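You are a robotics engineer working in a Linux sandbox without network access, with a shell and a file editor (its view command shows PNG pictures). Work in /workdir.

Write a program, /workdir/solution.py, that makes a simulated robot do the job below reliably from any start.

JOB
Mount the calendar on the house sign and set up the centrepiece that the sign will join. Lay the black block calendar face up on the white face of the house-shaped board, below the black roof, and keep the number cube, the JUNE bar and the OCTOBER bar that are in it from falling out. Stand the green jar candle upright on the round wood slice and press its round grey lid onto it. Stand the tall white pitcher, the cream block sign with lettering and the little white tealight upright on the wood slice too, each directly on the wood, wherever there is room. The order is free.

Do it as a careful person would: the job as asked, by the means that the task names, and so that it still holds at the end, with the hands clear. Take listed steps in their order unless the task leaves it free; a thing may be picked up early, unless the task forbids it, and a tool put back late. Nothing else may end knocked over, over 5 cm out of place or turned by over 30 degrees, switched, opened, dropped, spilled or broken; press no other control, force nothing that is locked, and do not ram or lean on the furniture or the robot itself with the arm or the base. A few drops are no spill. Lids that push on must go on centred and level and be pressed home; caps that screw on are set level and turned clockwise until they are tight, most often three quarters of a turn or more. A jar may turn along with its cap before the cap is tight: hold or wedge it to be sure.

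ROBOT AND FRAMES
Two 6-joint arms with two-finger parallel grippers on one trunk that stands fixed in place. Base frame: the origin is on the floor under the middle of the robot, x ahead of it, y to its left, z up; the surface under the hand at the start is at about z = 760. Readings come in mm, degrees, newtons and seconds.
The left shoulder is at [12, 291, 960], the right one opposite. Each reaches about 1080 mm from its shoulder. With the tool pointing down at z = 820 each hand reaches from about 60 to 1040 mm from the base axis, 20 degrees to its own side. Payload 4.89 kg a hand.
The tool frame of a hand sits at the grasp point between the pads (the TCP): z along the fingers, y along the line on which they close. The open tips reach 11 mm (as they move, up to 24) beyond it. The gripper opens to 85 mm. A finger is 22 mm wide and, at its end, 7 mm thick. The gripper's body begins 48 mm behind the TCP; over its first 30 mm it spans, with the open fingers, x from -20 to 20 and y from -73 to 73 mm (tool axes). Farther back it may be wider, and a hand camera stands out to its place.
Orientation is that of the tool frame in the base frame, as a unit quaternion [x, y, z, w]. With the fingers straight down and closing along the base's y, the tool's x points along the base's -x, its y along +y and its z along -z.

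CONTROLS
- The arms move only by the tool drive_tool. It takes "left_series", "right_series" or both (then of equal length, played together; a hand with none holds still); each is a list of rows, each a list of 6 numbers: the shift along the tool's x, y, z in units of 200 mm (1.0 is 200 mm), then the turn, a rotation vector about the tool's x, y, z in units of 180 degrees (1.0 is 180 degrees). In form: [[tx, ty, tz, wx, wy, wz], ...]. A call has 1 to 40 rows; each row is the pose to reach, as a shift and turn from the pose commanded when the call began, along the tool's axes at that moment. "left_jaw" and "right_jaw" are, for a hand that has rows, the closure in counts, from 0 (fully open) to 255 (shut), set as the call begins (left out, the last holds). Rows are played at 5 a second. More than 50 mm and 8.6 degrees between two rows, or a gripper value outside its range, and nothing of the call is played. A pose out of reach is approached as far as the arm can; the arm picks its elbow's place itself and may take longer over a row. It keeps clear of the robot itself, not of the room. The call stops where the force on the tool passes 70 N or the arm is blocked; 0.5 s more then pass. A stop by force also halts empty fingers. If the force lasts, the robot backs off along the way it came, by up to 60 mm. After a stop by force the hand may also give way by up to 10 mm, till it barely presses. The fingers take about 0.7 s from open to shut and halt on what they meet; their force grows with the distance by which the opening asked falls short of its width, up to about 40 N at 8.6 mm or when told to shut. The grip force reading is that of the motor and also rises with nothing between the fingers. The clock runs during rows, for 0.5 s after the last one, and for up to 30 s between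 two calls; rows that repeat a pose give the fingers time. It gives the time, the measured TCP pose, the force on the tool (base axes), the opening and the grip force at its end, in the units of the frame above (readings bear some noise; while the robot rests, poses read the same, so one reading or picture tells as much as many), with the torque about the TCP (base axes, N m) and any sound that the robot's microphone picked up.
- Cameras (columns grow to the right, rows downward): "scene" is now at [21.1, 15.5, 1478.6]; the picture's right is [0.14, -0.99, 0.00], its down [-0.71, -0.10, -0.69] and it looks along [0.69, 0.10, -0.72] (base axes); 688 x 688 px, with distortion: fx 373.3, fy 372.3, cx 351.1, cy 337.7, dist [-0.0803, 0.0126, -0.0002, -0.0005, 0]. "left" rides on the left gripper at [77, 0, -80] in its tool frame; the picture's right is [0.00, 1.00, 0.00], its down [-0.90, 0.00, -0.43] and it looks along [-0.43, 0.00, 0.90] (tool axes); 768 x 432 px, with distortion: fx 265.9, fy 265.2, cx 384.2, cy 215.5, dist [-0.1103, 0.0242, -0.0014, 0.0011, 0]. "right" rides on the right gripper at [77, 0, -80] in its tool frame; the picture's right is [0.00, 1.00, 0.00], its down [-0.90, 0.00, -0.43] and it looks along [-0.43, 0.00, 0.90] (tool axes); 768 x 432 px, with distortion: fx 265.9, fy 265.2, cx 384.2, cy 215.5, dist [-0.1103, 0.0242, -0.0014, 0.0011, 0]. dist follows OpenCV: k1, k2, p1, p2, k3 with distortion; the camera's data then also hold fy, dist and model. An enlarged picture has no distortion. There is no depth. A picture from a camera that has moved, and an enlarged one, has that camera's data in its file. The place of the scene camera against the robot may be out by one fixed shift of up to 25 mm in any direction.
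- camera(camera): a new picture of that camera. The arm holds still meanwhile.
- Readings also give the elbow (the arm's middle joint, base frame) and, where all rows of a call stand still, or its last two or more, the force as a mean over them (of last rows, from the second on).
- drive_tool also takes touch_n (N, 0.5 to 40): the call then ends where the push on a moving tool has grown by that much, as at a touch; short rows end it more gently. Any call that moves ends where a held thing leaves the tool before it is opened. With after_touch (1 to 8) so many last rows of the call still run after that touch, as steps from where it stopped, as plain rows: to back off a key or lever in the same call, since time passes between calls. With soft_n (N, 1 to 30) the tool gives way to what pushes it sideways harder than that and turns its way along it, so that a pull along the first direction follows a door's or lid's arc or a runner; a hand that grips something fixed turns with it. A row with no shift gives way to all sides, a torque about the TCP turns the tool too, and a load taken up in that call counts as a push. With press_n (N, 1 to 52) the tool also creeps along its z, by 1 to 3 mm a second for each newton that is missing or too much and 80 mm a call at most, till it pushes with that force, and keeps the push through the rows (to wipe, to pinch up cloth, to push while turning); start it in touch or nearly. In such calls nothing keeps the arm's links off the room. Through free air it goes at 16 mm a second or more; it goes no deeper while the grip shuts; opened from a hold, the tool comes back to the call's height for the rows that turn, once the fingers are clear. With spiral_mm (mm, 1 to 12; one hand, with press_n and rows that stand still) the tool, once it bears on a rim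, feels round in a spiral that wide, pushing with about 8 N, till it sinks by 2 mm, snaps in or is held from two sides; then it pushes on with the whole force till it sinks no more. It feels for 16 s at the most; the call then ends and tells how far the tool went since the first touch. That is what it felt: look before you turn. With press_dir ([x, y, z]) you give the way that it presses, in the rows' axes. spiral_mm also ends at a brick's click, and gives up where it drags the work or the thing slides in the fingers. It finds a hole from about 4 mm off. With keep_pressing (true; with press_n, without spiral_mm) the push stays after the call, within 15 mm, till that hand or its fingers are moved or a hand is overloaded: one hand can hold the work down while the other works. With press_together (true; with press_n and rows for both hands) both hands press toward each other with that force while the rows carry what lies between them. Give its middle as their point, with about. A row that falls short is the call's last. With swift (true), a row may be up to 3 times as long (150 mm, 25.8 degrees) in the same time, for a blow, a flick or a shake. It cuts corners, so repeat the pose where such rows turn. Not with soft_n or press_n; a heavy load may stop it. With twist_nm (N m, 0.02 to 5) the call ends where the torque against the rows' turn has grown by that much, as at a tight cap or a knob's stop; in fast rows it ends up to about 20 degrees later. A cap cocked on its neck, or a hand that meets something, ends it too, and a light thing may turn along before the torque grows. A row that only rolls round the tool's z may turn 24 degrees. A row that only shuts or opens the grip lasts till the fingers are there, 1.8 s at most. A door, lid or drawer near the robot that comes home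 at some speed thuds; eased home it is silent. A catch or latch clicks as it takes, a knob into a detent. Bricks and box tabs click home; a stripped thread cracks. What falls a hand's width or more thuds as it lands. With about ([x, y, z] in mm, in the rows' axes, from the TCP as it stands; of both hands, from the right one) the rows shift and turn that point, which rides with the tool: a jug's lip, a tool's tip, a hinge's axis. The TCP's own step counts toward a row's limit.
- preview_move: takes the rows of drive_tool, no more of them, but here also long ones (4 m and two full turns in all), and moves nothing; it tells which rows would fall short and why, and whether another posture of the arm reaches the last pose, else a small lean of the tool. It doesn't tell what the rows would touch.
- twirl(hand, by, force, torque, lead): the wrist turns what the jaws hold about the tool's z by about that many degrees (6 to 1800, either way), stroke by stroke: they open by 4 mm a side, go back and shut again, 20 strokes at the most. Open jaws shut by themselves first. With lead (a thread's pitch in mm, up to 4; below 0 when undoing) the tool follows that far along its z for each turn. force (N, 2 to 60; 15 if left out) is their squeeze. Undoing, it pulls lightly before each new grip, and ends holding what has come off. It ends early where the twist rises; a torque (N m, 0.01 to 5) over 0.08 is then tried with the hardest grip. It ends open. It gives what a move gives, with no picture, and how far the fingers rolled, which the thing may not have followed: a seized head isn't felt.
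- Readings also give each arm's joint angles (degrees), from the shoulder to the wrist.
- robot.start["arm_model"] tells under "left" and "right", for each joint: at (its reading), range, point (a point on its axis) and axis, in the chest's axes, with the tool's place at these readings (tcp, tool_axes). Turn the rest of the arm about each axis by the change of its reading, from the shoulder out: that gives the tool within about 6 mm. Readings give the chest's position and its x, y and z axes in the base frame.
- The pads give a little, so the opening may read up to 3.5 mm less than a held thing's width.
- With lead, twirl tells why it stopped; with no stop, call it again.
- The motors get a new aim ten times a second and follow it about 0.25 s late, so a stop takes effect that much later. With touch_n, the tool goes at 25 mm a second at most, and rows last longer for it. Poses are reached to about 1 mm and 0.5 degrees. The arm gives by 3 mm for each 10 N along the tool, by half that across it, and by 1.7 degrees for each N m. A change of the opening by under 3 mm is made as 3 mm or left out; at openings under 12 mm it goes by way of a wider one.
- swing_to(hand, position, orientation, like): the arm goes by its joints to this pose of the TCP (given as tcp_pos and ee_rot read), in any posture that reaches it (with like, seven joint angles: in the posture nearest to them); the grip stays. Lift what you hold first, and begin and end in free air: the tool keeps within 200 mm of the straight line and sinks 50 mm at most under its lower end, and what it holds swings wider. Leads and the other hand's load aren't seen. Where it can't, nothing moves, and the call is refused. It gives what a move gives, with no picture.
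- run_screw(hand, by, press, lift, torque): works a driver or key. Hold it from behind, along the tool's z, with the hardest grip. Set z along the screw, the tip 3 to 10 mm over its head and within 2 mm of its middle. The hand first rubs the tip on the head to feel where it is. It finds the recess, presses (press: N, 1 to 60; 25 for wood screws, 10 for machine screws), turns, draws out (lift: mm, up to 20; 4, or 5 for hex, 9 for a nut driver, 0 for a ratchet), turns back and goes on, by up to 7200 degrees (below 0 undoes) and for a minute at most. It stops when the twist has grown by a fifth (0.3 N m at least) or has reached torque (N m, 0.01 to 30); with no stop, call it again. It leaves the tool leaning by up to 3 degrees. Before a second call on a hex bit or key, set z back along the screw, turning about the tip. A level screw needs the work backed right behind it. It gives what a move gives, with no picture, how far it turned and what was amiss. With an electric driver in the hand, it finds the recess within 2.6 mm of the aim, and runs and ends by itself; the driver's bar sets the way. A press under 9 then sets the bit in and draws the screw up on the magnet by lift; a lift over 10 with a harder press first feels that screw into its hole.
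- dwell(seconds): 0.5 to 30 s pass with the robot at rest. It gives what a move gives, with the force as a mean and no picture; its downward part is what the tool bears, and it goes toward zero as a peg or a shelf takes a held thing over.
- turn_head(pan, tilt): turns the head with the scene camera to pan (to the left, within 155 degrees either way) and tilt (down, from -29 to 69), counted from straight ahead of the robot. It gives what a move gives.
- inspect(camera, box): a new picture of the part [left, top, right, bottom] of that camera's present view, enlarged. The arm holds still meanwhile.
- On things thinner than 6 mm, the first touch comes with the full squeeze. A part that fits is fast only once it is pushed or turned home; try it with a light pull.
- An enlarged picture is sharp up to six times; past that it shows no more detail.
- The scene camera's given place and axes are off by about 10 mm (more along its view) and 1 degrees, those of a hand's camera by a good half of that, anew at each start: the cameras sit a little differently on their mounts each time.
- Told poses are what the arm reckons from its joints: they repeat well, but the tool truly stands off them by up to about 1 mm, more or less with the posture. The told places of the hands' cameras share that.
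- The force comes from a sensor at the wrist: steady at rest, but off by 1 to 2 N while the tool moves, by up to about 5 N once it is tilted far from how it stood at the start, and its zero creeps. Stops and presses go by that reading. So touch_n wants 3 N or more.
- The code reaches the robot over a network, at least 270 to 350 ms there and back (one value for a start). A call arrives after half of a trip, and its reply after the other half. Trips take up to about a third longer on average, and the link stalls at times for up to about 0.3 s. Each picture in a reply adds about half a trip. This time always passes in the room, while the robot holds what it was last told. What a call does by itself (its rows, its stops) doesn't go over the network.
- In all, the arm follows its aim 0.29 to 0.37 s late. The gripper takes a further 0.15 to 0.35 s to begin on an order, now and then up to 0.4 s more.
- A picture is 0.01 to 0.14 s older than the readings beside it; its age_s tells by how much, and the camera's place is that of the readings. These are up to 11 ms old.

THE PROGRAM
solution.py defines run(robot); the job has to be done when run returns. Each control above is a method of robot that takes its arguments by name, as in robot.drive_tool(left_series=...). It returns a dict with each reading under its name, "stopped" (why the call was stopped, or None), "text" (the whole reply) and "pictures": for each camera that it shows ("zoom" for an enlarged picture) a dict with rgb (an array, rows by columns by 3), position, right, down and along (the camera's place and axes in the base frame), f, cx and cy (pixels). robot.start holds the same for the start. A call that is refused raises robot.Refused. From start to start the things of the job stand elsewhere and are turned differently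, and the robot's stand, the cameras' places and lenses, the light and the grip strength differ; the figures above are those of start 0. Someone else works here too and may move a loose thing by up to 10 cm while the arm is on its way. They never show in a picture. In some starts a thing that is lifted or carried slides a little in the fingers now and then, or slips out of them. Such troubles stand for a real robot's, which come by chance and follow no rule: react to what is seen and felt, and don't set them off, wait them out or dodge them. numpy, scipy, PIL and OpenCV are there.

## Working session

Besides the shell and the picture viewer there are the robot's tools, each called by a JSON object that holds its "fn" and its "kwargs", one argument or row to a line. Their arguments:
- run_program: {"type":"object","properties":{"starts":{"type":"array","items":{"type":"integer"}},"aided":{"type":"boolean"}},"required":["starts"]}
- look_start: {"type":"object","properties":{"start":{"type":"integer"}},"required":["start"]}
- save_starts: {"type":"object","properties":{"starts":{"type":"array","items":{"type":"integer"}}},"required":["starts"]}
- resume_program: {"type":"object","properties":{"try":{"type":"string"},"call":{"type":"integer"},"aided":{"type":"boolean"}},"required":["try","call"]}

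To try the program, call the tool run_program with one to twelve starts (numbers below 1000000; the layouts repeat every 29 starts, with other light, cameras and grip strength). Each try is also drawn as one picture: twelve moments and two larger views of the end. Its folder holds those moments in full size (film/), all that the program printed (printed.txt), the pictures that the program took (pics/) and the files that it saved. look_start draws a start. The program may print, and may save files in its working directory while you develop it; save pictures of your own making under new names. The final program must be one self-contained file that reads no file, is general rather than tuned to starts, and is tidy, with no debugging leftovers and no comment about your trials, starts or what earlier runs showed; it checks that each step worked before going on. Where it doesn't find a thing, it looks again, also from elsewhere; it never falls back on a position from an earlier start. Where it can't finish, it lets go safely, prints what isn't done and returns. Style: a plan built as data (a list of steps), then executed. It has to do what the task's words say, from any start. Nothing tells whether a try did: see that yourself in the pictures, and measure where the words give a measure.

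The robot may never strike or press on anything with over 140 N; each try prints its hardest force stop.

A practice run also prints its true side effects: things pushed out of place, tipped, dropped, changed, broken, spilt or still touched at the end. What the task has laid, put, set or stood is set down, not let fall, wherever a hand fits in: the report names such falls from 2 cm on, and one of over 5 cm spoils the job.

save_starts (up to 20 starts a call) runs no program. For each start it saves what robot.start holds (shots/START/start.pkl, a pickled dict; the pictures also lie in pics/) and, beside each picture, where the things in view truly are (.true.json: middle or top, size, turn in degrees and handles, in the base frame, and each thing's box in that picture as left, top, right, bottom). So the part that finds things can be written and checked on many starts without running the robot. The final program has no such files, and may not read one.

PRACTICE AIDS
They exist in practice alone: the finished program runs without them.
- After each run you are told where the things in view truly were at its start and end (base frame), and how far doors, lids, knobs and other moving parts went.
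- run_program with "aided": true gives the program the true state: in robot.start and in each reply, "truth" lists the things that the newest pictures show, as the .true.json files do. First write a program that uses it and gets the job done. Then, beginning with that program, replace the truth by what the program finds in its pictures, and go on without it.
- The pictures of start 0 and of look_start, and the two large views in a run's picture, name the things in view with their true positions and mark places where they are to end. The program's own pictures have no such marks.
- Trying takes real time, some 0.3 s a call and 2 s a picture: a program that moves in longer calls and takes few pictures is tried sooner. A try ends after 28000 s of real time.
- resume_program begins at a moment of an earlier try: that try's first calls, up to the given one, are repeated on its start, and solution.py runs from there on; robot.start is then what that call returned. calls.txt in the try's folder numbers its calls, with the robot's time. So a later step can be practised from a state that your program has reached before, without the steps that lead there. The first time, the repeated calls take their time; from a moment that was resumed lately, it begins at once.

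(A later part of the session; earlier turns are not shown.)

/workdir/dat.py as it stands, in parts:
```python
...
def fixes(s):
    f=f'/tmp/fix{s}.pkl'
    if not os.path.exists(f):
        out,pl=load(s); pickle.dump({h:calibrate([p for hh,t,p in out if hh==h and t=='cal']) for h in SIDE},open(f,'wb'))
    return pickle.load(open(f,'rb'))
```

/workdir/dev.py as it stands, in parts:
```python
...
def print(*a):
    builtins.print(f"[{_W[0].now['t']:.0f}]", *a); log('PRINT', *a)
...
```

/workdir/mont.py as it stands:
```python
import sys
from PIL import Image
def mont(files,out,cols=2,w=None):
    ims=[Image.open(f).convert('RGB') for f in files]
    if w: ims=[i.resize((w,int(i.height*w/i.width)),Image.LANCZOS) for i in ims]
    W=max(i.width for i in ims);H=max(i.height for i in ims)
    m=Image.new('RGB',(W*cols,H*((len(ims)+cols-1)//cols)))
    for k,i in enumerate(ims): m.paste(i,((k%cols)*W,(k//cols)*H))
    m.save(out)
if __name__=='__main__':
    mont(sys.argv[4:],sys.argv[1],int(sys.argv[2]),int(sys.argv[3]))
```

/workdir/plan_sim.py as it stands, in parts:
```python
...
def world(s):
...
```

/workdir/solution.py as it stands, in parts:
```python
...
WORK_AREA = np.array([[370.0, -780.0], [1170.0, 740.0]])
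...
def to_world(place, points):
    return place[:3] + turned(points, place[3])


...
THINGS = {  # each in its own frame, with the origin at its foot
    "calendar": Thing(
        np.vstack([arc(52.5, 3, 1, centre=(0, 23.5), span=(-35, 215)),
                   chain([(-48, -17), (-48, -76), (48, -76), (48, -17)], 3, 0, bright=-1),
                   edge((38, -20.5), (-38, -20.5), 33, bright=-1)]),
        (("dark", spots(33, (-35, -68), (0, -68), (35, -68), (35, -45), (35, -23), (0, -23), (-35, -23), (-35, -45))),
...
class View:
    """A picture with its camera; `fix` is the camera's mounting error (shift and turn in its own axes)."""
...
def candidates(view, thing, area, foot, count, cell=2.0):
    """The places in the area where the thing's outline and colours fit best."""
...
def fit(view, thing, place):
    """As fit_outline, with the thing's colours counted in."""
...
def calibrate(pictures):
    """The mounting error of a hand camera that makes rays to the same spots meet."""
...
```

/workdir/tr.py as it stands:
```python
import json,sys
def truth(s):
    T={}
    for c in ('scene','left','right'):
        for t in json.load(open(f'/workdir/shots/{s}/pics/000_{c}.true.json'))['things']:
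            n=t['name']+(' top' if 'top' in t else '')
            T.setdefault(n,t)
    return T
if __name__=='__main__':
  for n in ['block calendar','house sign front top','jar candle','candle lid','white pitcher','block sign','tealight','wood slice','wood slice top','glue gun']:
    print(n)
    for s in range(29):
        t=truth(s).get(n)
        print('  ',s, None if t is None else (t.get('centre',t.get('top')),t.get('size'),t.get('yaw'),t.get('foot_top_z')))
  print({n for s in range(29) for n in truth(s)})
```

View /tmp/m.png

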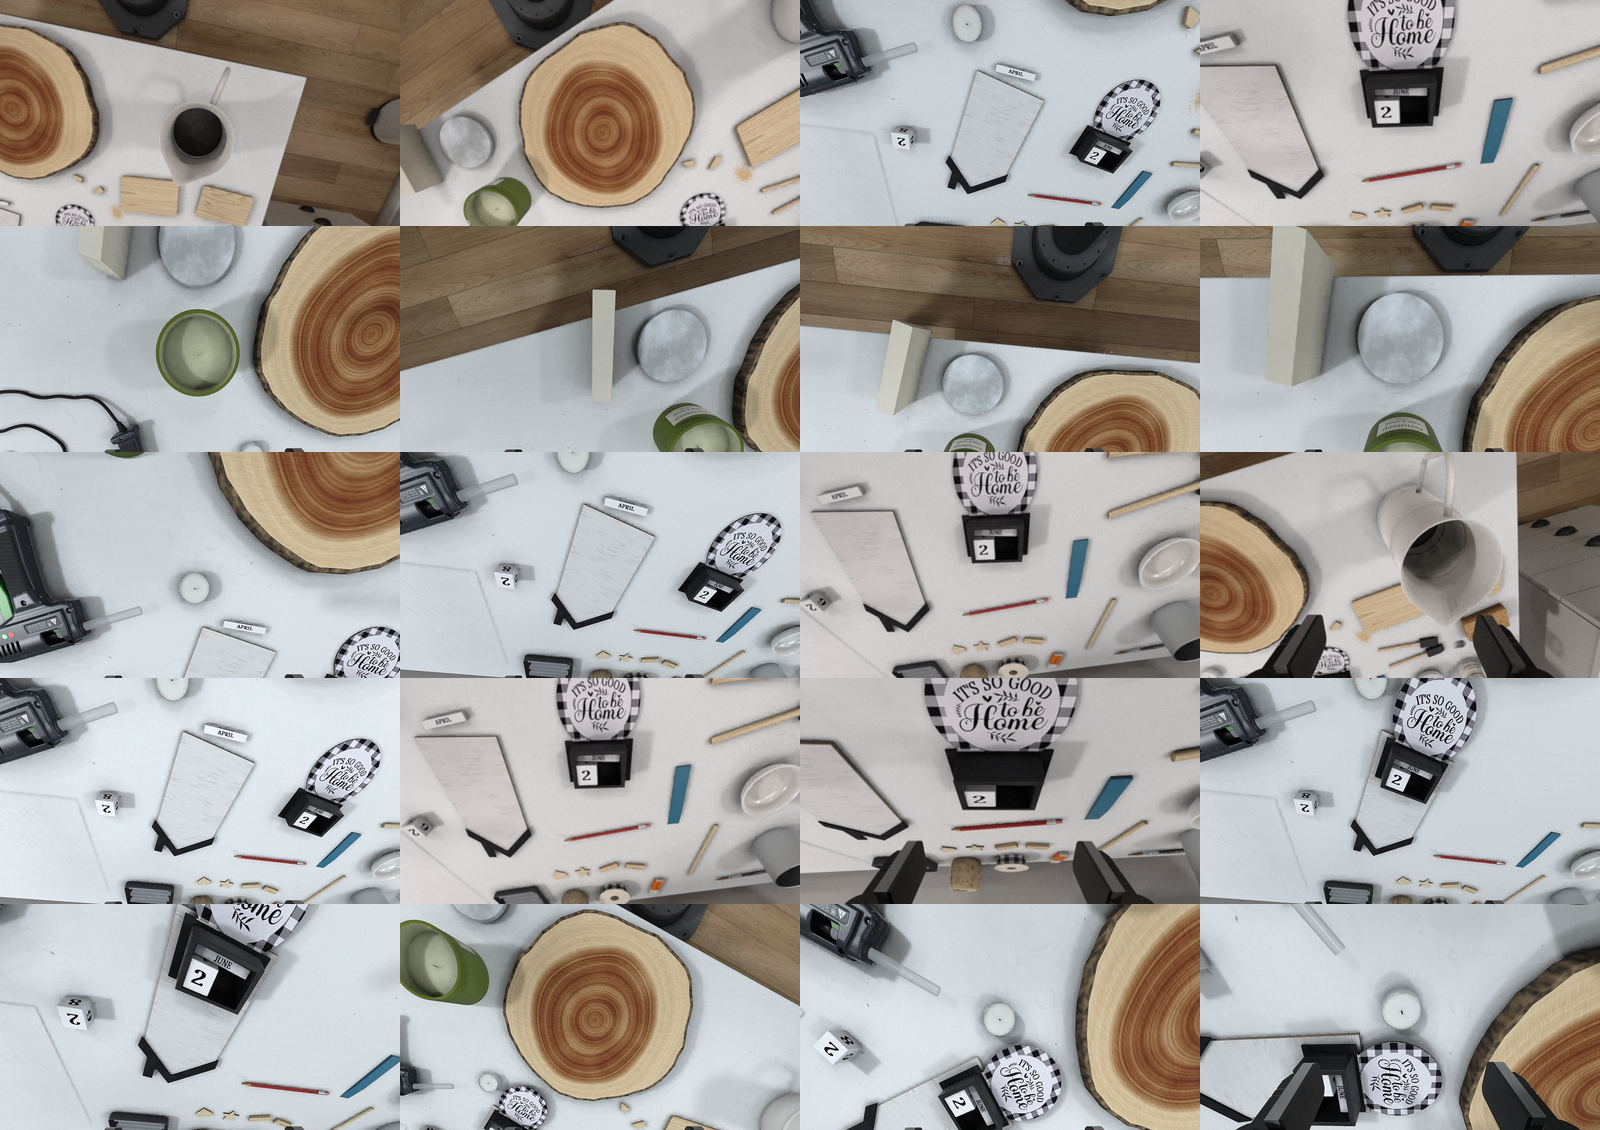

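```bash
cd /workdir && cat > runpics.py <<'E'
"""load(run dir): the zoom pictures of a clean run with the hand that took each, and the camera fixes."""
import glob,json,os,pickle,numpy as np
from PIL import Image
import solution as S
def load(d):
    fs=sorted(glob.glob(d+'/pics/*_zoom.json')); P=[]
    for f in fs:
        j=json.load(open(f)); j['rgb']=np.array(Image.open(f[:-4]+'png').convert('RGB')); j['n']=int(os.path.basename(f)[:3]); P.append(j)
    plain=[os.path.basename(f) for f in glob.glob(d+'/pics/*.json')]
    c=d+'/fix.pkl'
    if not os.path.exists(c): pickle.dump({'left':S.calibrate(P[:7]),'right':S.calibrate(P[7:14])},open(c,'wb'))
    return P,pickle.load(open(c,'rb'))
E
cat > /tmp/c.py <<'E'
import sys; sys.path.insert(0,'/workdir')
from runpics import *; from solution import *
np.set_printoptions(precision=1,suppress=True,linewidth=200)
for run,true,items in (('037_start454',[921,77,760,79],[(61,'left'),(81,'left'),(107,'left')]),):
    P,fix=load('/workdir/runs/'+run); true=np.array(true,float); print({k:v for k,v in P[20].items() if k!='rgb'})
    flip=np.r_[to_world(true,[0,-92,0]),true[3]+180]
    for n,h in items:
        p=[q for q in P if q['n']==n][0]; v=View(p,fix[h]); T=THINGS['calendar']
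        print(n,'true',fit(v,T,true),'flip',fit(v,T,flip))
        for sc,pl in candidates(v,T,flip[:2]+np.array([[-140],[140]]),760,6): print('   ',round(sc,3),pl,fit(v,T,pl))
    for p in P[14:17]:
        for sc,pl in candidates(View(p,on_hand=False),T,WORK_AREA,760,3,cell=3.0): print('  head',round(sc,3),pl)
E
python /tmp/c.py; ls runs/037_start451/film; sed -n '195,222p' runs/037_start451/calls.txt | paste - - -; ls runs/037_start451/pics | sed -n 1,30p | tr '\n' ' '
```

```text
{'position': [856.2, 90.7, 1019.4], 'right': [0.2304, 0.9731, -0.0022], 'down': [0.6456, -0.1512, 0.7485], 'along': [0.728, -0.1739, -0.6631], 'f': 399.0, 'cx': 386.2, 'cy': 369.3, 'age_s': 0.037, 'n': 61}
61 true (0.5372396760904756, array([919.9,  76.5, 760. ,  78.3])) flip (0.5889571340460527, array([1012.1,   58. ,  760. ,  259.1]))
    0.488 [1011.3   59.4  760.   260. ] (0.5888668305692617, array([1012.1,   58. ,  760. ,  259.1]))
    0.274 [1009.3   45.4  760.   250. ] (0.20854670541328296, array([1009.1,   48.2,  760. ,  249.8]))
    0.261 [1009.3   73.4  760.   270. ] (0.15851723520379318, array([1010.3,   71. ,  760. ,  270.2]))
    0.255 [1027.3   57.4  760.   260. ] (0.2354336342616388, array([1026.3,   56.8,  760. ,  260.6]))
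    0.245 [933.3  71.4 760.   80. ] (0.388091807099517, array([933.7,  72.9, 760. ,  79. ]))
    0.212 [1023.3   43.4  760.   250. ] (0.19513951407538518, array([1023.7,   43.9,  760. ,  249. ]))
81 true (0.665519194169478, array([920. ,  76.6, 760. ,  78.3])) flip (0.5731111493027001, array([1012. ,   57.8,  760. ,  258.9]))
    0.49 [1011.3   59.4  760.   260. ] (0.5786125227721811, array([1012.1,   57.8,  760. ,  258.9]))
    0.299 [933.3  75.4 760.   75. ] (0.38998403318893154, array([932.1,  74.8, 760. ,  77. ]))
    0.281 [1027.3   55.4  760.   260. ] (0.25063177298384104, array([1025.9,   55.2,  760. ,  259.2]))
    0.261 [1009.3   73.4  760.   270. ] (0.19509236854419376, array([1009.6,   71.4,  760. ,  270.2]))
    0.255 [1009.3   45.4  760.   250. ] (0.19227185444525113, array([1010.4,   48.8,  760. ,  250.7]))
    0.222 [919.3  75.4 760.   80. ] (0.6110545733502804, array([917.5,  76.8, 760. ,  78.2]))
107 true (0.4539259791462786, array([921.2,  76.5, 760. ,  77.6])) flip (0.47203541997082543, array([1012.5,   58.9,  760. ,  259.9]))
    0.543 [1011.3   57.4  760.   260. ] (0.46407373566974075, array([1012.3,   58. ,  760. ,  259.1]))
    0.252 [919.3  75.4 760.   80. ] (0.4773039490212011, array([919.5,  76.7, 760. ,  78. ]))
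    0.236 [1027.3   55.4  760.   260. ] (0.20868934385957774, array([1027. ,   55. ,  760. ,  259.2]))
    0.211 [1009.3   43.4  760.   260. ] (0.1947501946611014, array([1009.7,   45.3,  760. ,  261. ]))
    0.208 [1009.3   71.4  760.   270. ] (0.17445958009240223, array([1011.4,   70.6,  760. ,  270.7]))
    0.183 [967.3  63.4 760.   80. ] (0.05559972597012342, array([968. ,  64.1, 760. ,  80.5]))
  head 0.509 [982.  60. 760. 260.]
  head 0.479 [889.  75. 760.  80.]
  head 0.275 [1024.  489.  760.  210.]
  head 0.527 [982.  60. 760. 260.]
  head 0.465 [889.  75. 760.  80.]
  head 0.235 [868.  78. 760.  80.]
  head 0.206 [1000. -144.  760.  110.]
  head 0.202 [ 757. -459.  760.  175.]
  head 0.197 [1138. -669.  760.   90.]
00_0s.png
01_25s.png
02_81s.png
03_110s.png
04_149s.png
05_214s.png
06_269s.png
07_392s.png
08_485s.png
09_604s.png
10_838s.png
11_910s.png
195 473.0 s inspect	196 475.3 s drive_tool	197 475.6 s inspect
198 478.3 s drive_tool	199 482.2 s drive_tool	200 484.8 s drive_tool
201 486.6 s drive_tool	202 494.9 s drive_tool	203 496.9 s drive_tool
204 501.1 s drive_tool	205 502.9 s drive_tool	206 509.3 s drive_tool
207 512.5 s drive_tool	208 515.5 s drive_tool	209 517.8 s drive_tool
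210 519.8 s drive_tool	211 520.1 s inspect	212 522.1 s drive_tool
213 522.4 s inspect	214 527.1 s drive_tool	215 528.4 s turn_head
216 528.8 s inspect	217 529.3 s inspect	218 529.9 s inspect
219 542.6 s drive_tool	220 543.0 s inspect	221 547.3 s drive_tool
222 547.6 s inspect		
000_left.json 000_left.png 000_right.json 000_right.png 000_scene.json 000_scene.png 005_zoom.json 005_zoom.png 007_zoom.json 007_zoom.png 010_zoom.json 010_zoom.png 012_zoom.json 012_zoom.png 015_zoom.json 015_zoom.png 017_zoom.json 017_zoom.png 020_zoom.json 020_zoom.png 026_zoom.json 026_zoom.png 028_zoom.json 028_zoom.png 031_zoom.json 031_zoom.png 033_zoom.json 033_zoom.png 036_zoom.json 036_zoom.png 
```

```bash
cd /workdir; cat > solution.py <<'E'
def run(robot):
    s = robot.start
    print({k: s[k] for k in s if k.startswith('left_')}); print(s['text'][:600])
    r = robot.camera(camera='scene')
    print([t for t in r.get('truth', []) if 'pitcher' in t['name']])
    robot.inspect(camera='scene', box=[150, 220, 450, 480])
    robot.camera(camera='left'); robot.camera(camera='right')
E
```

```text
(no output)
```

{"fn": "resume_program", "kwargs": {
  "try": "037_start451",
  "call": 206,
  "aided": true
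}}

```text
start 451: the program ran to its end; ended at 511 s after 4 calls; force stops 0; side effects: pitcher is still touched; picture: runs/038_start451/film.png
truly, at the start (base frame, mm): block calendar middle [840.0, 86.0, 777.0], turned 84.0 degrees; house sign front top [915.0, -87.0, 765.0], turned -102.0 degrees; jar candle middle [583.0, -227.0, 804.0], turned -91.0 degrees; wood slice top [570.0, 20.0, 785.0], turned -90.0 degrees; white pitcher middle [466.0, 387.0, 890.0], turned -85.0 degrees; block sign middle [564.0, -405.0, 797.0], turned 48.0 degrees; tealight middle [779.0, -189.0, 768.0], turned 167.0 degrees; wood slice middle [573.0, 20.0, 772.0], turned -90.0 degrees; wood offcut middle [719.0, 141.0, 764.0], turned -105.0 degrees; candle lid middle [460.0, -240.0, 767.0], turned -90.0 degrees; wood offcut middle [745.0, 193.0, 764.0], turned -50.0 degrees; glue gun trigger middle [815.0, -378.0, 776.0], turned to -0.0 degrees (shut 0.0, open 17.0); glue gun middle [813.0, -389.0, 776.0], turned -67.0 degrees; glue gun cord middle [735.0, -559.0, 768.0]; loaded glue stick middle [834.0, -262.0, 776.0], slid to 0.0 (shut 0.0, open 126.0); blank plaque middle [735.0, 330.0, 766.0], turned -86.0 degrees
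truly, at the end (base frame, mm): block calendar middle [830.0, -67.0, 786.0], turned 78.0 degrees; house sign front top [915.0, -87.0, 765.0], turned -102.0 degrees; jar candle middle [594.0, -57.0, 829.0], turned -93.0 degrees; wood slice top [571.0, 21.0, 785.0], turned -90.0 degrees; white pitcher middle [593.0, 169.0, 911.0], turned -106.0 degrees; block sign middle [483.0, 28.0, 822.0], turned -90.0 degrees; tealight middle [672.0, 8.0, 793.0], turned -149.0 degrees; candle lid middle [594.0, -57.0, 877.0], turned -87.0 degrees; wood slice middle [573.0, 20.0, 772.0], turned -90.0 degrees; wood offcut middle [719.0, 141.0, 764.0], turned -105.0 degrees; wood offcut middle [745.0, 193.0, 764.0], turned -50.0 degrees; blank plaque middle [735.0, 330.0, 766.0], turned -86.0 degrees
truly, parts that move: glue gun trigger turns from 0 (shut) to 17 (open) degrees: -0 at the start, -0 to -0 on the way, -0 at the end; loaded glue stick slides from 0 (shut) to 126 (open) mm: 0 at the start, 0 to 0 on the way, 0 at the end; outlet switch turns from -9 (shut) to 9 (open) degrees: 9 at the start, 9 to 9 on the way, 9 at the end
{'left_tcp_pos': [592.6, 135.9, 1064.1], 'left_ee_rot': [0.001, 0.999, -0.052, 0.002], 'left_contact_force': [-1.3, 2.2, -2.1], 'left_wrist_torque': [0.05, -0.06, 0.0], 'left_gripper_width': 6.4, 'left_grasp_force': 34.8, 'left_joint angles': [12.9, 12.4, 0.0, 88.3, 102.2, 84.3, 12.9], 'left_elbow': [146.9, 393.0, 1375.0]}
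t: 509.3
left_tcp_pos: [592.6, 135.9, 1064.1]
left_ee_rot: [0.001, 0.999, -0.052, 0.002]
left_contact_force: [-1.3, 2.2, -2.1]
left_wrist_torque: [0.05, -0.06, 0.0]
left_gripper_width: 6.4
left_grasp_force: 34.8
left_joint angles: [12.9, 12.4, 0.0, 88.3, 102.2, 84.3, 12.9]
left_elbow: [146.9, 393.0, 1375.0]
right_tcp_pos: [330.3, -620.2, 1178.8]
right_ee_rot: [0.501, 0.865, 0.0, -0.003]
right_contact_force: [0.6, -0.2, -0.6]
right_wrist_torque: [0.02, 0.08, 0.0]
right_gripper_width: 85.3
right_grasp_force: 0.0
right_joint angles: [-59.9, -24.3, 0.0, 103.4, 78.8, 90.2, 0.3]
right_elbow: [-22.0,
[{'name': 'white pitcher', 'centre': [593.0, 169.0, 911.0], 'size': [124.0, 166.0, 260.0], 'yaw': -106.0, 'tilt': 36, 'foot_top_z': [753.0, 1069.0]}]
```

```bash
cd /workdir && cp final_b.py solution.py; ls runs | tail -3; ls runs/038*/pics | tail
```

```text
037_start460
037_start461
038_start451
246_scene.json
246_scene.png
247_zoom.json
247_zoom.png
248_left.json
248_left.png
249_right.json
249_right.png
```

```bash
cd /workdir && python mont.py /tmp/m.png 2 768 runs/038_start451/pics/247_zoom.png runs/038_start451/pics/248_left.png
```

```text
(no output)
```

View /tmp/m.png

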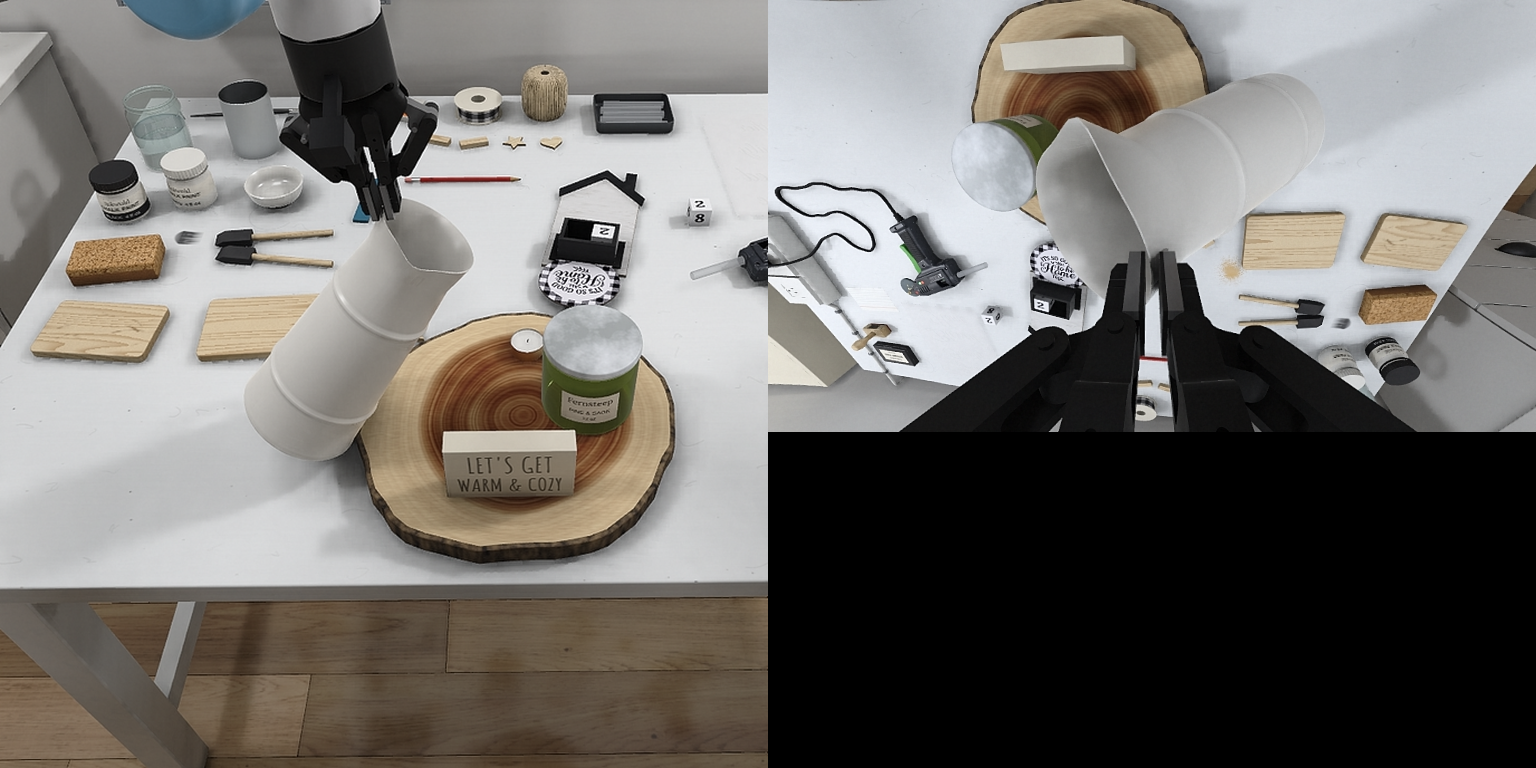

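```bash
cd /workdir && cat > solution.py <<'E'
def run(robot):
    s = robot.start
    print({k[5:]: s[k] for k in s if k.startswith('left_') and 'joint' not in k and 'elbow' not in k}, s['stopped'])
    r = robot.camera(camera='scene')
    print([t for t in r.get('truth', []) if 'pitcher' in t['name']])
    robot.inspect(camera='scene', box=[100, 220, 400, 480])
    robot.camera(camera='left')
E
```

```text
(no output)
```

{"fn": "resume_program", "kwargs": {
  "try": "037_start451",
  "call": 201,
  "aided": true
}}

```text
start 451: the program ran to its end; ended at 488 s after 3 calls; force stops 0; side effects: pitcher is still touched; picture: runs/039_start451/film.png
truly, at the start (base frame, mm): block calendar middle [840.0, 86.0, 777.0], turned 84.0 degrees; house sign front top [915.0, -87.0, 765.0], turned -102.0 degrees; jar candle middle [583.0, -227.0, 804.0], turned -91.0 degrees; wood slice top [570.0, 20.0, 785.0], turned -90.0 degrees; white pitcher middle [466.0, 387.0, 890.0], turned -85.0 degrees; block sign middle [564.0, -405.0, 797.0], turned 48.0 degrees; tealight middle [779.0, -189.0, 768.0], turned 167.0 degrees; wood slice middle [573.0, 20.0, 772.0], turned -90.0 degrees; wood offcut middle [719.0, 141.0, 764.0], turned -105.0 degrees; candle lid middle [460.0, -240.0, 767.0], turned -90.0 degrees; wood offcut middle [745.0, 193.0, 764.0], turned -50.0 degrees; glue gun trigger middle [815.0, -378.0, 776.0], turned to -0.0 degrees (shut 0.0, open 17.0); glue gun middle [813.0, -389.0, 776.0], turned -67.0 degrees; glue gun cord middle [735.0, -559.0, 768.0]; loaded glue stick middle [834.0, -262.0, 776.0], slid to 0.0 (shut 0.0, open 126.0); blank plaque middle [735.0, 330.0, 766.0], turned -86.0 degrees
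truly, at the end (base frame, mm): block calendar middle [830.0, -67.0, 786.0], turned 78.0 degrees; house sign front top [915.0, -87.0, 765.0], turned -102.0 degrees; jar candle middle [594.0, -57.0, 829.0], turned -93.0 degrees; wood slice top [571.0, 21.0, 785.0], turned -90.0 degrees; white pitcher middle [466.0, 389.0, 906.0], turned -84.0 degrees; block sign middle [483.0, 28.0, 822.0], turned -90.0 degrees; tealight middle [672.0, 8.0, 793.0], turned -149.0 degrees; rough plaque middle [730.0, 530.0, 766.0], turned -95.0 degrees; blank plaque middle [735.0, 330.0, 766.0], turned -86.0 degrees
truly, parts that move: glue gun trigger turns from 0 (shut) to 17 (open) degrees: -0 at the start, -0 to -0 on the way, -0 at the end; loaded glue stick slides from 0 (shut) to 126 (open) mm: 0 at the start, 0 to 0 on the way, 0 at the end; outlet switch turns from -9 (shut) to 9 (open) degrees: 9 at the start, 9 to 9 on the way, 9 at the end
{'tcp_pos': [441.4, 430.2, 1020.9], 'ee_rot': [-0.057, 0.997, -0.052, 0.002], 'contact_force': [-0.4, 0.5, -3.5], 'wrist_torque': [0.06, -0.05, -0.03], 'gripper_width': 6.0, 'grasp_force': 34.4} None
[{'name': 'white pitcher', 'centre': [466.0, 389.0, 906.0], 'size': [124.0, 166.0, 260.0], 'yaw': -84.0, 'tilt': 0, 'foot_top_z': [775.0, 1037.0]}]
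```

{"fn": "resume_program", "kwargs": {
  "try": "037_start451",
  "call": 202,
  "aided": true
}}

```text
start 451: the program ran to its end; ended at 497 s after 3 calls; force stops 0; side effects: pitcher is still touched; picture: runs/040_start451/film.png
truly, at the start (base frame, mm): block calendar middle [840.0, 86.0, 777.0], turned 84.0 degrees; house sign front top [915.0, -87.0, 765.0], turned -102.0 degrees; jar candle middle [583.0, -227.0, 804.0], turned -91.0 degrees; wood slice top [570.0, 20.0, 785.0], turned -90.0 degrees; white pitcher middle [466.0, 387.0, 890.0], turned -85.0 degrees; block sign middle [564.0, -405.0, 797.0], turned 48.0 degrees; tealight middle [779.0, -189.0, 768.0], turned 167.0 degrees; wood slice middle [573.0, 20.0, 772.0], turned -90.0 degrees; wood offcut middle [719.0, 141.0, 764.0], turned -105.0 degrees; candle lid middle [460.0, -240.0, 767.0], turned -90.0 degrees; wood offcut middle [745.0, 193.0, 764.0], turned -50.0 degrees; glue gun trigger middle [815.0, -378.0, 776.0], turned to -0.0 degrees (shut 0.0, open 17.0); glue gun middle [813.0, -389.0, 776.0], turned -67.0 degrees; glue gun cord middle [735.0, -559.0, 768.0]; loaded glue stick middle [834.0, -262.0, 776.0], slid to 0.0 (shut 0.0, open 126.0); blank plaque middle [735.0, 330.0, 766.0], turned -86.0 degrees
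truly, at the end (base frame, mm): block calendar middle [830.0, -67.0, 786.0], turned 78.0 degrees; house sign front top [915.0, -87.0, 765.0], turned -102.0 degrees; jar candle middle [594.0, -57.0, 829.0], turned -93.0 degrees; wood slice top [571.0, 21.0, 785.0], turned -90.0 degrees; white pitcher middle [537.0, 247.0, 894.0], turned -90.0 degrees; block sign middle [483.0, 28.0, 822.0], turned -90.0 degrees; tealight middle [672.0, 8.0, 793.0], turned -149.0 degrees; blank plaque middle [735.0, 330.0, 766.0], turned -86.0 degrees; wood offcut middle [745.0, 193.0, 764.0], turned -50.0 degrees; wood offcut middle [719.0, 141.0, 764.0], turned -105.0 degrees; wood slice middle [573.0, 20.0, 772.0], turned -90.0 degrees; candle lid middle [594.0, -57.0, 877.0], turned -87.0 degrees; rough plaque middle [730.0, 530.0, 766.0], turned -95.0 degrees
truly, parts that move: glue gun trigger turns from 0 (shut) to 17 (open) degrees: -0 at the start, -0 to -0 on the way, -0 at the end; loaded glue stick slides from 0 (shut) to 126 (open) mm: 0 at the start, 0 to 0 on the way, 0 at the end
{'tcp_pos': [514.4, 288.8, 1042.0], 'ee_rot': [-0.028, 0.998, -0.054, 0.004], 'contact_force': [-0.4, 0.7, -0.6], 'wrist_torque': [0.02, -0.08, -0.03], 'gripper_width': 7.6, 'grasp_force': 0.4} stopped in row 16 (left hand): the force on the tool changed by as much as was asked; the commanded pose now lies on the row's line, as far along as the tool got
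[{'name': 'white pitcher', 'centre': [537.0, 250.0, 894.0], 'size': [124.0, 166.0, 260.0], 'yaw': -89.0, 'tilt': 3, 'foot_top_z': [760.0, 1028.0]}]
```

{"fn": "resume_program", "kwargs": {
  "try": "037_start451",
  "call": 204,
  "aided": true
}}

```text
start 451: the program ran to its end; ended at 503 s after 3 calls; force stops 0; side effects: pitcher is still touched; picture: runs/041_start451/film.png
truly, at the start (base frame, mm): block calendar middle [840.0, 86.0, 777.0], turned 84.0 degrees; house sign front top [915.0, -87.0, 765.0], turned -102.0 degrees; jar candle middle [583.0, -227.0, 804.0], turned -91.0 degrees; wood slice top [570.0, 20.0, 785.0], turned -90.0 degrees; white pitcher middle [466.0, 387.0, 890.0], turned -85.0 degrees; block sign middle [564.0, -405.0, 797.0], turned 48.0 degrees; tealight middle [779.0, -189.0, 768.0], turned 167.0 degrees; wood slice middle [573.0, 20.0, 772.0], turned -90.0 degrees; wood offcut middle [719.0, 141.0, 764.0], turned -105.0 degrees; candle lid middle [460.0, -240.0, 767.0], turned -90.0 degrees; wood offcut middle [745.0, 193.0, 764.0], turned -50.0 degrees; glue gun trigger middle [815.0, -378.0, 776.0], turned to -0.0 degrees (shut 0.0, open 17.0); glue gun middle [813.0, -389.0, 776.0], turned -67.0 degrees; glue gun cord middle [735.0, -559.0, 768.0]; loaded glue stick middle [834.0, -262.0, 776.0], slid to 0.0 (shut 0.0, open 126.0); blank plaque middle [735.0, 330.0, 766.0], turned -86.0 degrees
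truly, at the end (base frame, mm): block calendar middle [830.0, -67.0, 786.0], turned 78.0 degrees; house sign front top [915.0, -87.0, 765.0], turned -102.0 degrees; jar candle middle [594.0, -57.0, 829.0], turned -93.0 degrees; wood slice top [571.0, 21.0, 785.0], turned -90.0 degrees; white pitcher middle [556.0, 216.0, 900.0], turned -93.0 degrees; block sign middle [483.0, 28.0, 822.0], turned -90.0 degrees; tealight middle [672.0, 8.0, 793.0], turned -149.0 degrees; candle lid middle [594.0, -57.0, 877.0], turned -87.0 degrees; wood offcut middle [719.0, 141.0, 764.0], turned -105.0 degrees; wood slice middle [573.0, 20.0, 772.0], turned -90.0 degrees; wood offcut middle [745.0, 193.0, 764.0], turned -50.0 degrees; blank plaque middle [735.0, 330.0, 766.0], turned -86.0 degrees
truly, parts that move: glue gun trigger turns from 0 (shut) to 17 (open) degrees: -0 at the start, -0 to -0 on the way, -0 at the end; loaded glue stick slides from 0 (shut) to 126 (open) mm: 0 at the start, 0 to 0 on the way, 0 at the end
{'tcp_pos': [544.7, 230.1, 1052.9], 'ee_rot': [-0.018, 0.998, -0.057, 0.004], 'contact_force': [0.0, 1.1, -1.1], 'wrist_torque': [0.22, -0.17, -0.01], 'gripper_width': 6.9, 'grasp_force': 34.9} stopped in row 9 (left hand): the force on the tool changed by as much as was asked; the commanded pose now lies on the row's line, as far along as the tool got
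[{'name': 'white pitcher', 'centre': [556.0, 216.0, 900.0], 'size': [124.0, 166.0, 260.0], 'yaw': -93.0, 'tilt': 15, 'foot_top_z': [752.0, 1047.0]}]
```

```bash
cd /workdir && cp final_b.py solution.py; python mont.py /tmp/m.png 2 640 $(for r in 039 040 041; do ls runs/${r}*/pics/*_zoom.png | tail -1; ls runs/${r}*/pics/*_left.png | tail -1; done)
```

```text
(no output)
```

View /tmp/m.png

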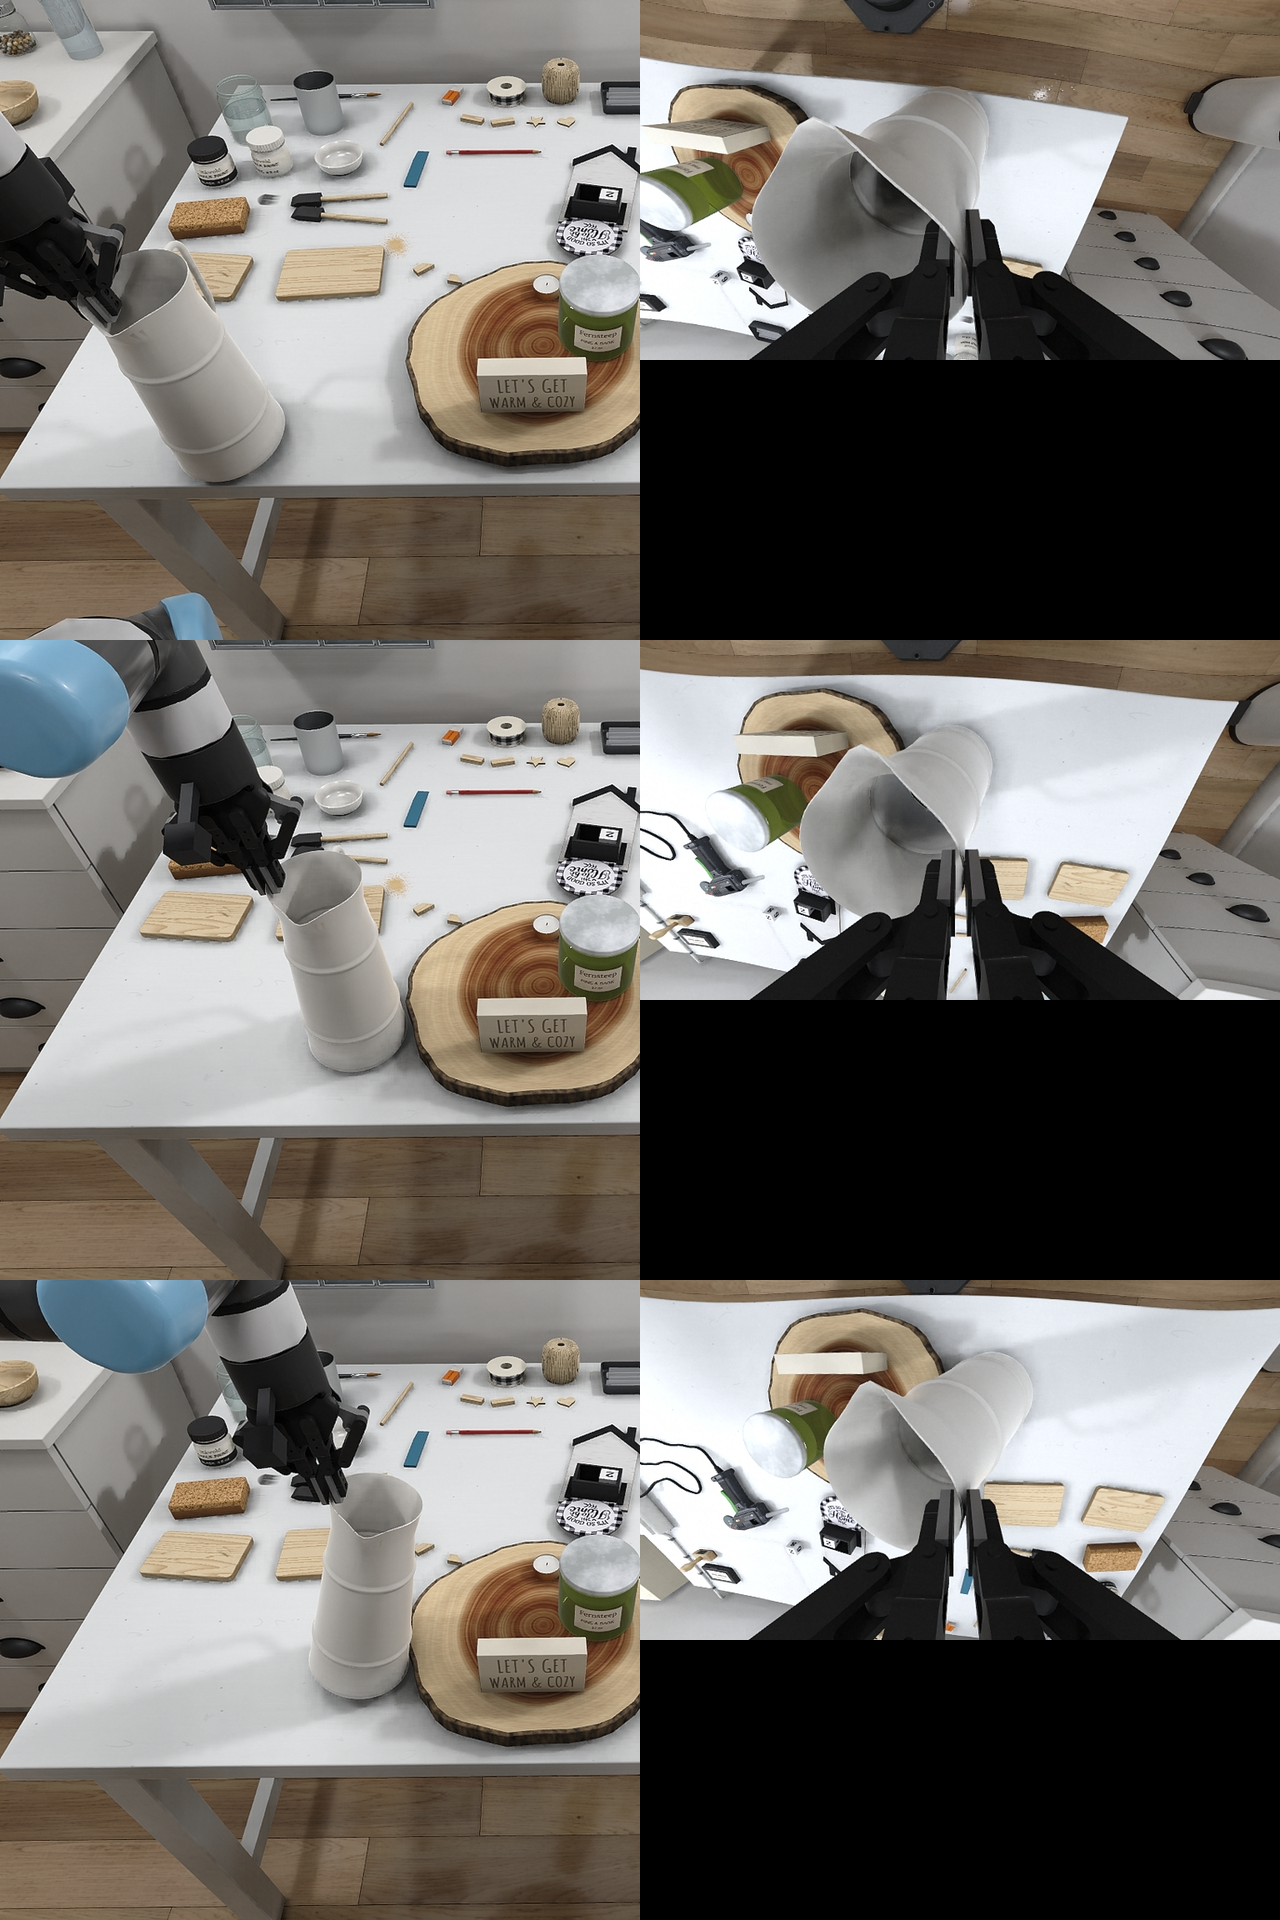

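```bash
cd /workdir
cat > audit_data.py <<'E'
"""Collects, from the clean runs, every hand picture that is aimed at a thing, with the thing's true place -> audit.pkl"""
import glob,re,pickle,json,sys
from runpics import *; from solution import *
from plan_sim import world
out=[]
for d in sorted(glob.glob('runs/03[3-7]_start*')):
    s=int(d.split('start')[-1]); W=world(s%29); P,fix=load(d); c=W['slice']
    for p in P[17:]:
        if p['position'][2]>1400 and p['position'][0]<100: continue
        out.append((d,p['n'],s))
pickle.dump(out,open('audit.pkl','wb')); print(len(out))
E
time python audit_data.py; cat runs/037_start454/pics/061_zoom.json; head -c 600 runs/037_start454/pics/000_left.json; ls runs/037_start454/pics | sed -n 30,60p | tr '\n' ' '
```

```text
Still running in the background as job /tmp/bash_jobs.1000/e2d1faecf028 (pid 7458).
```

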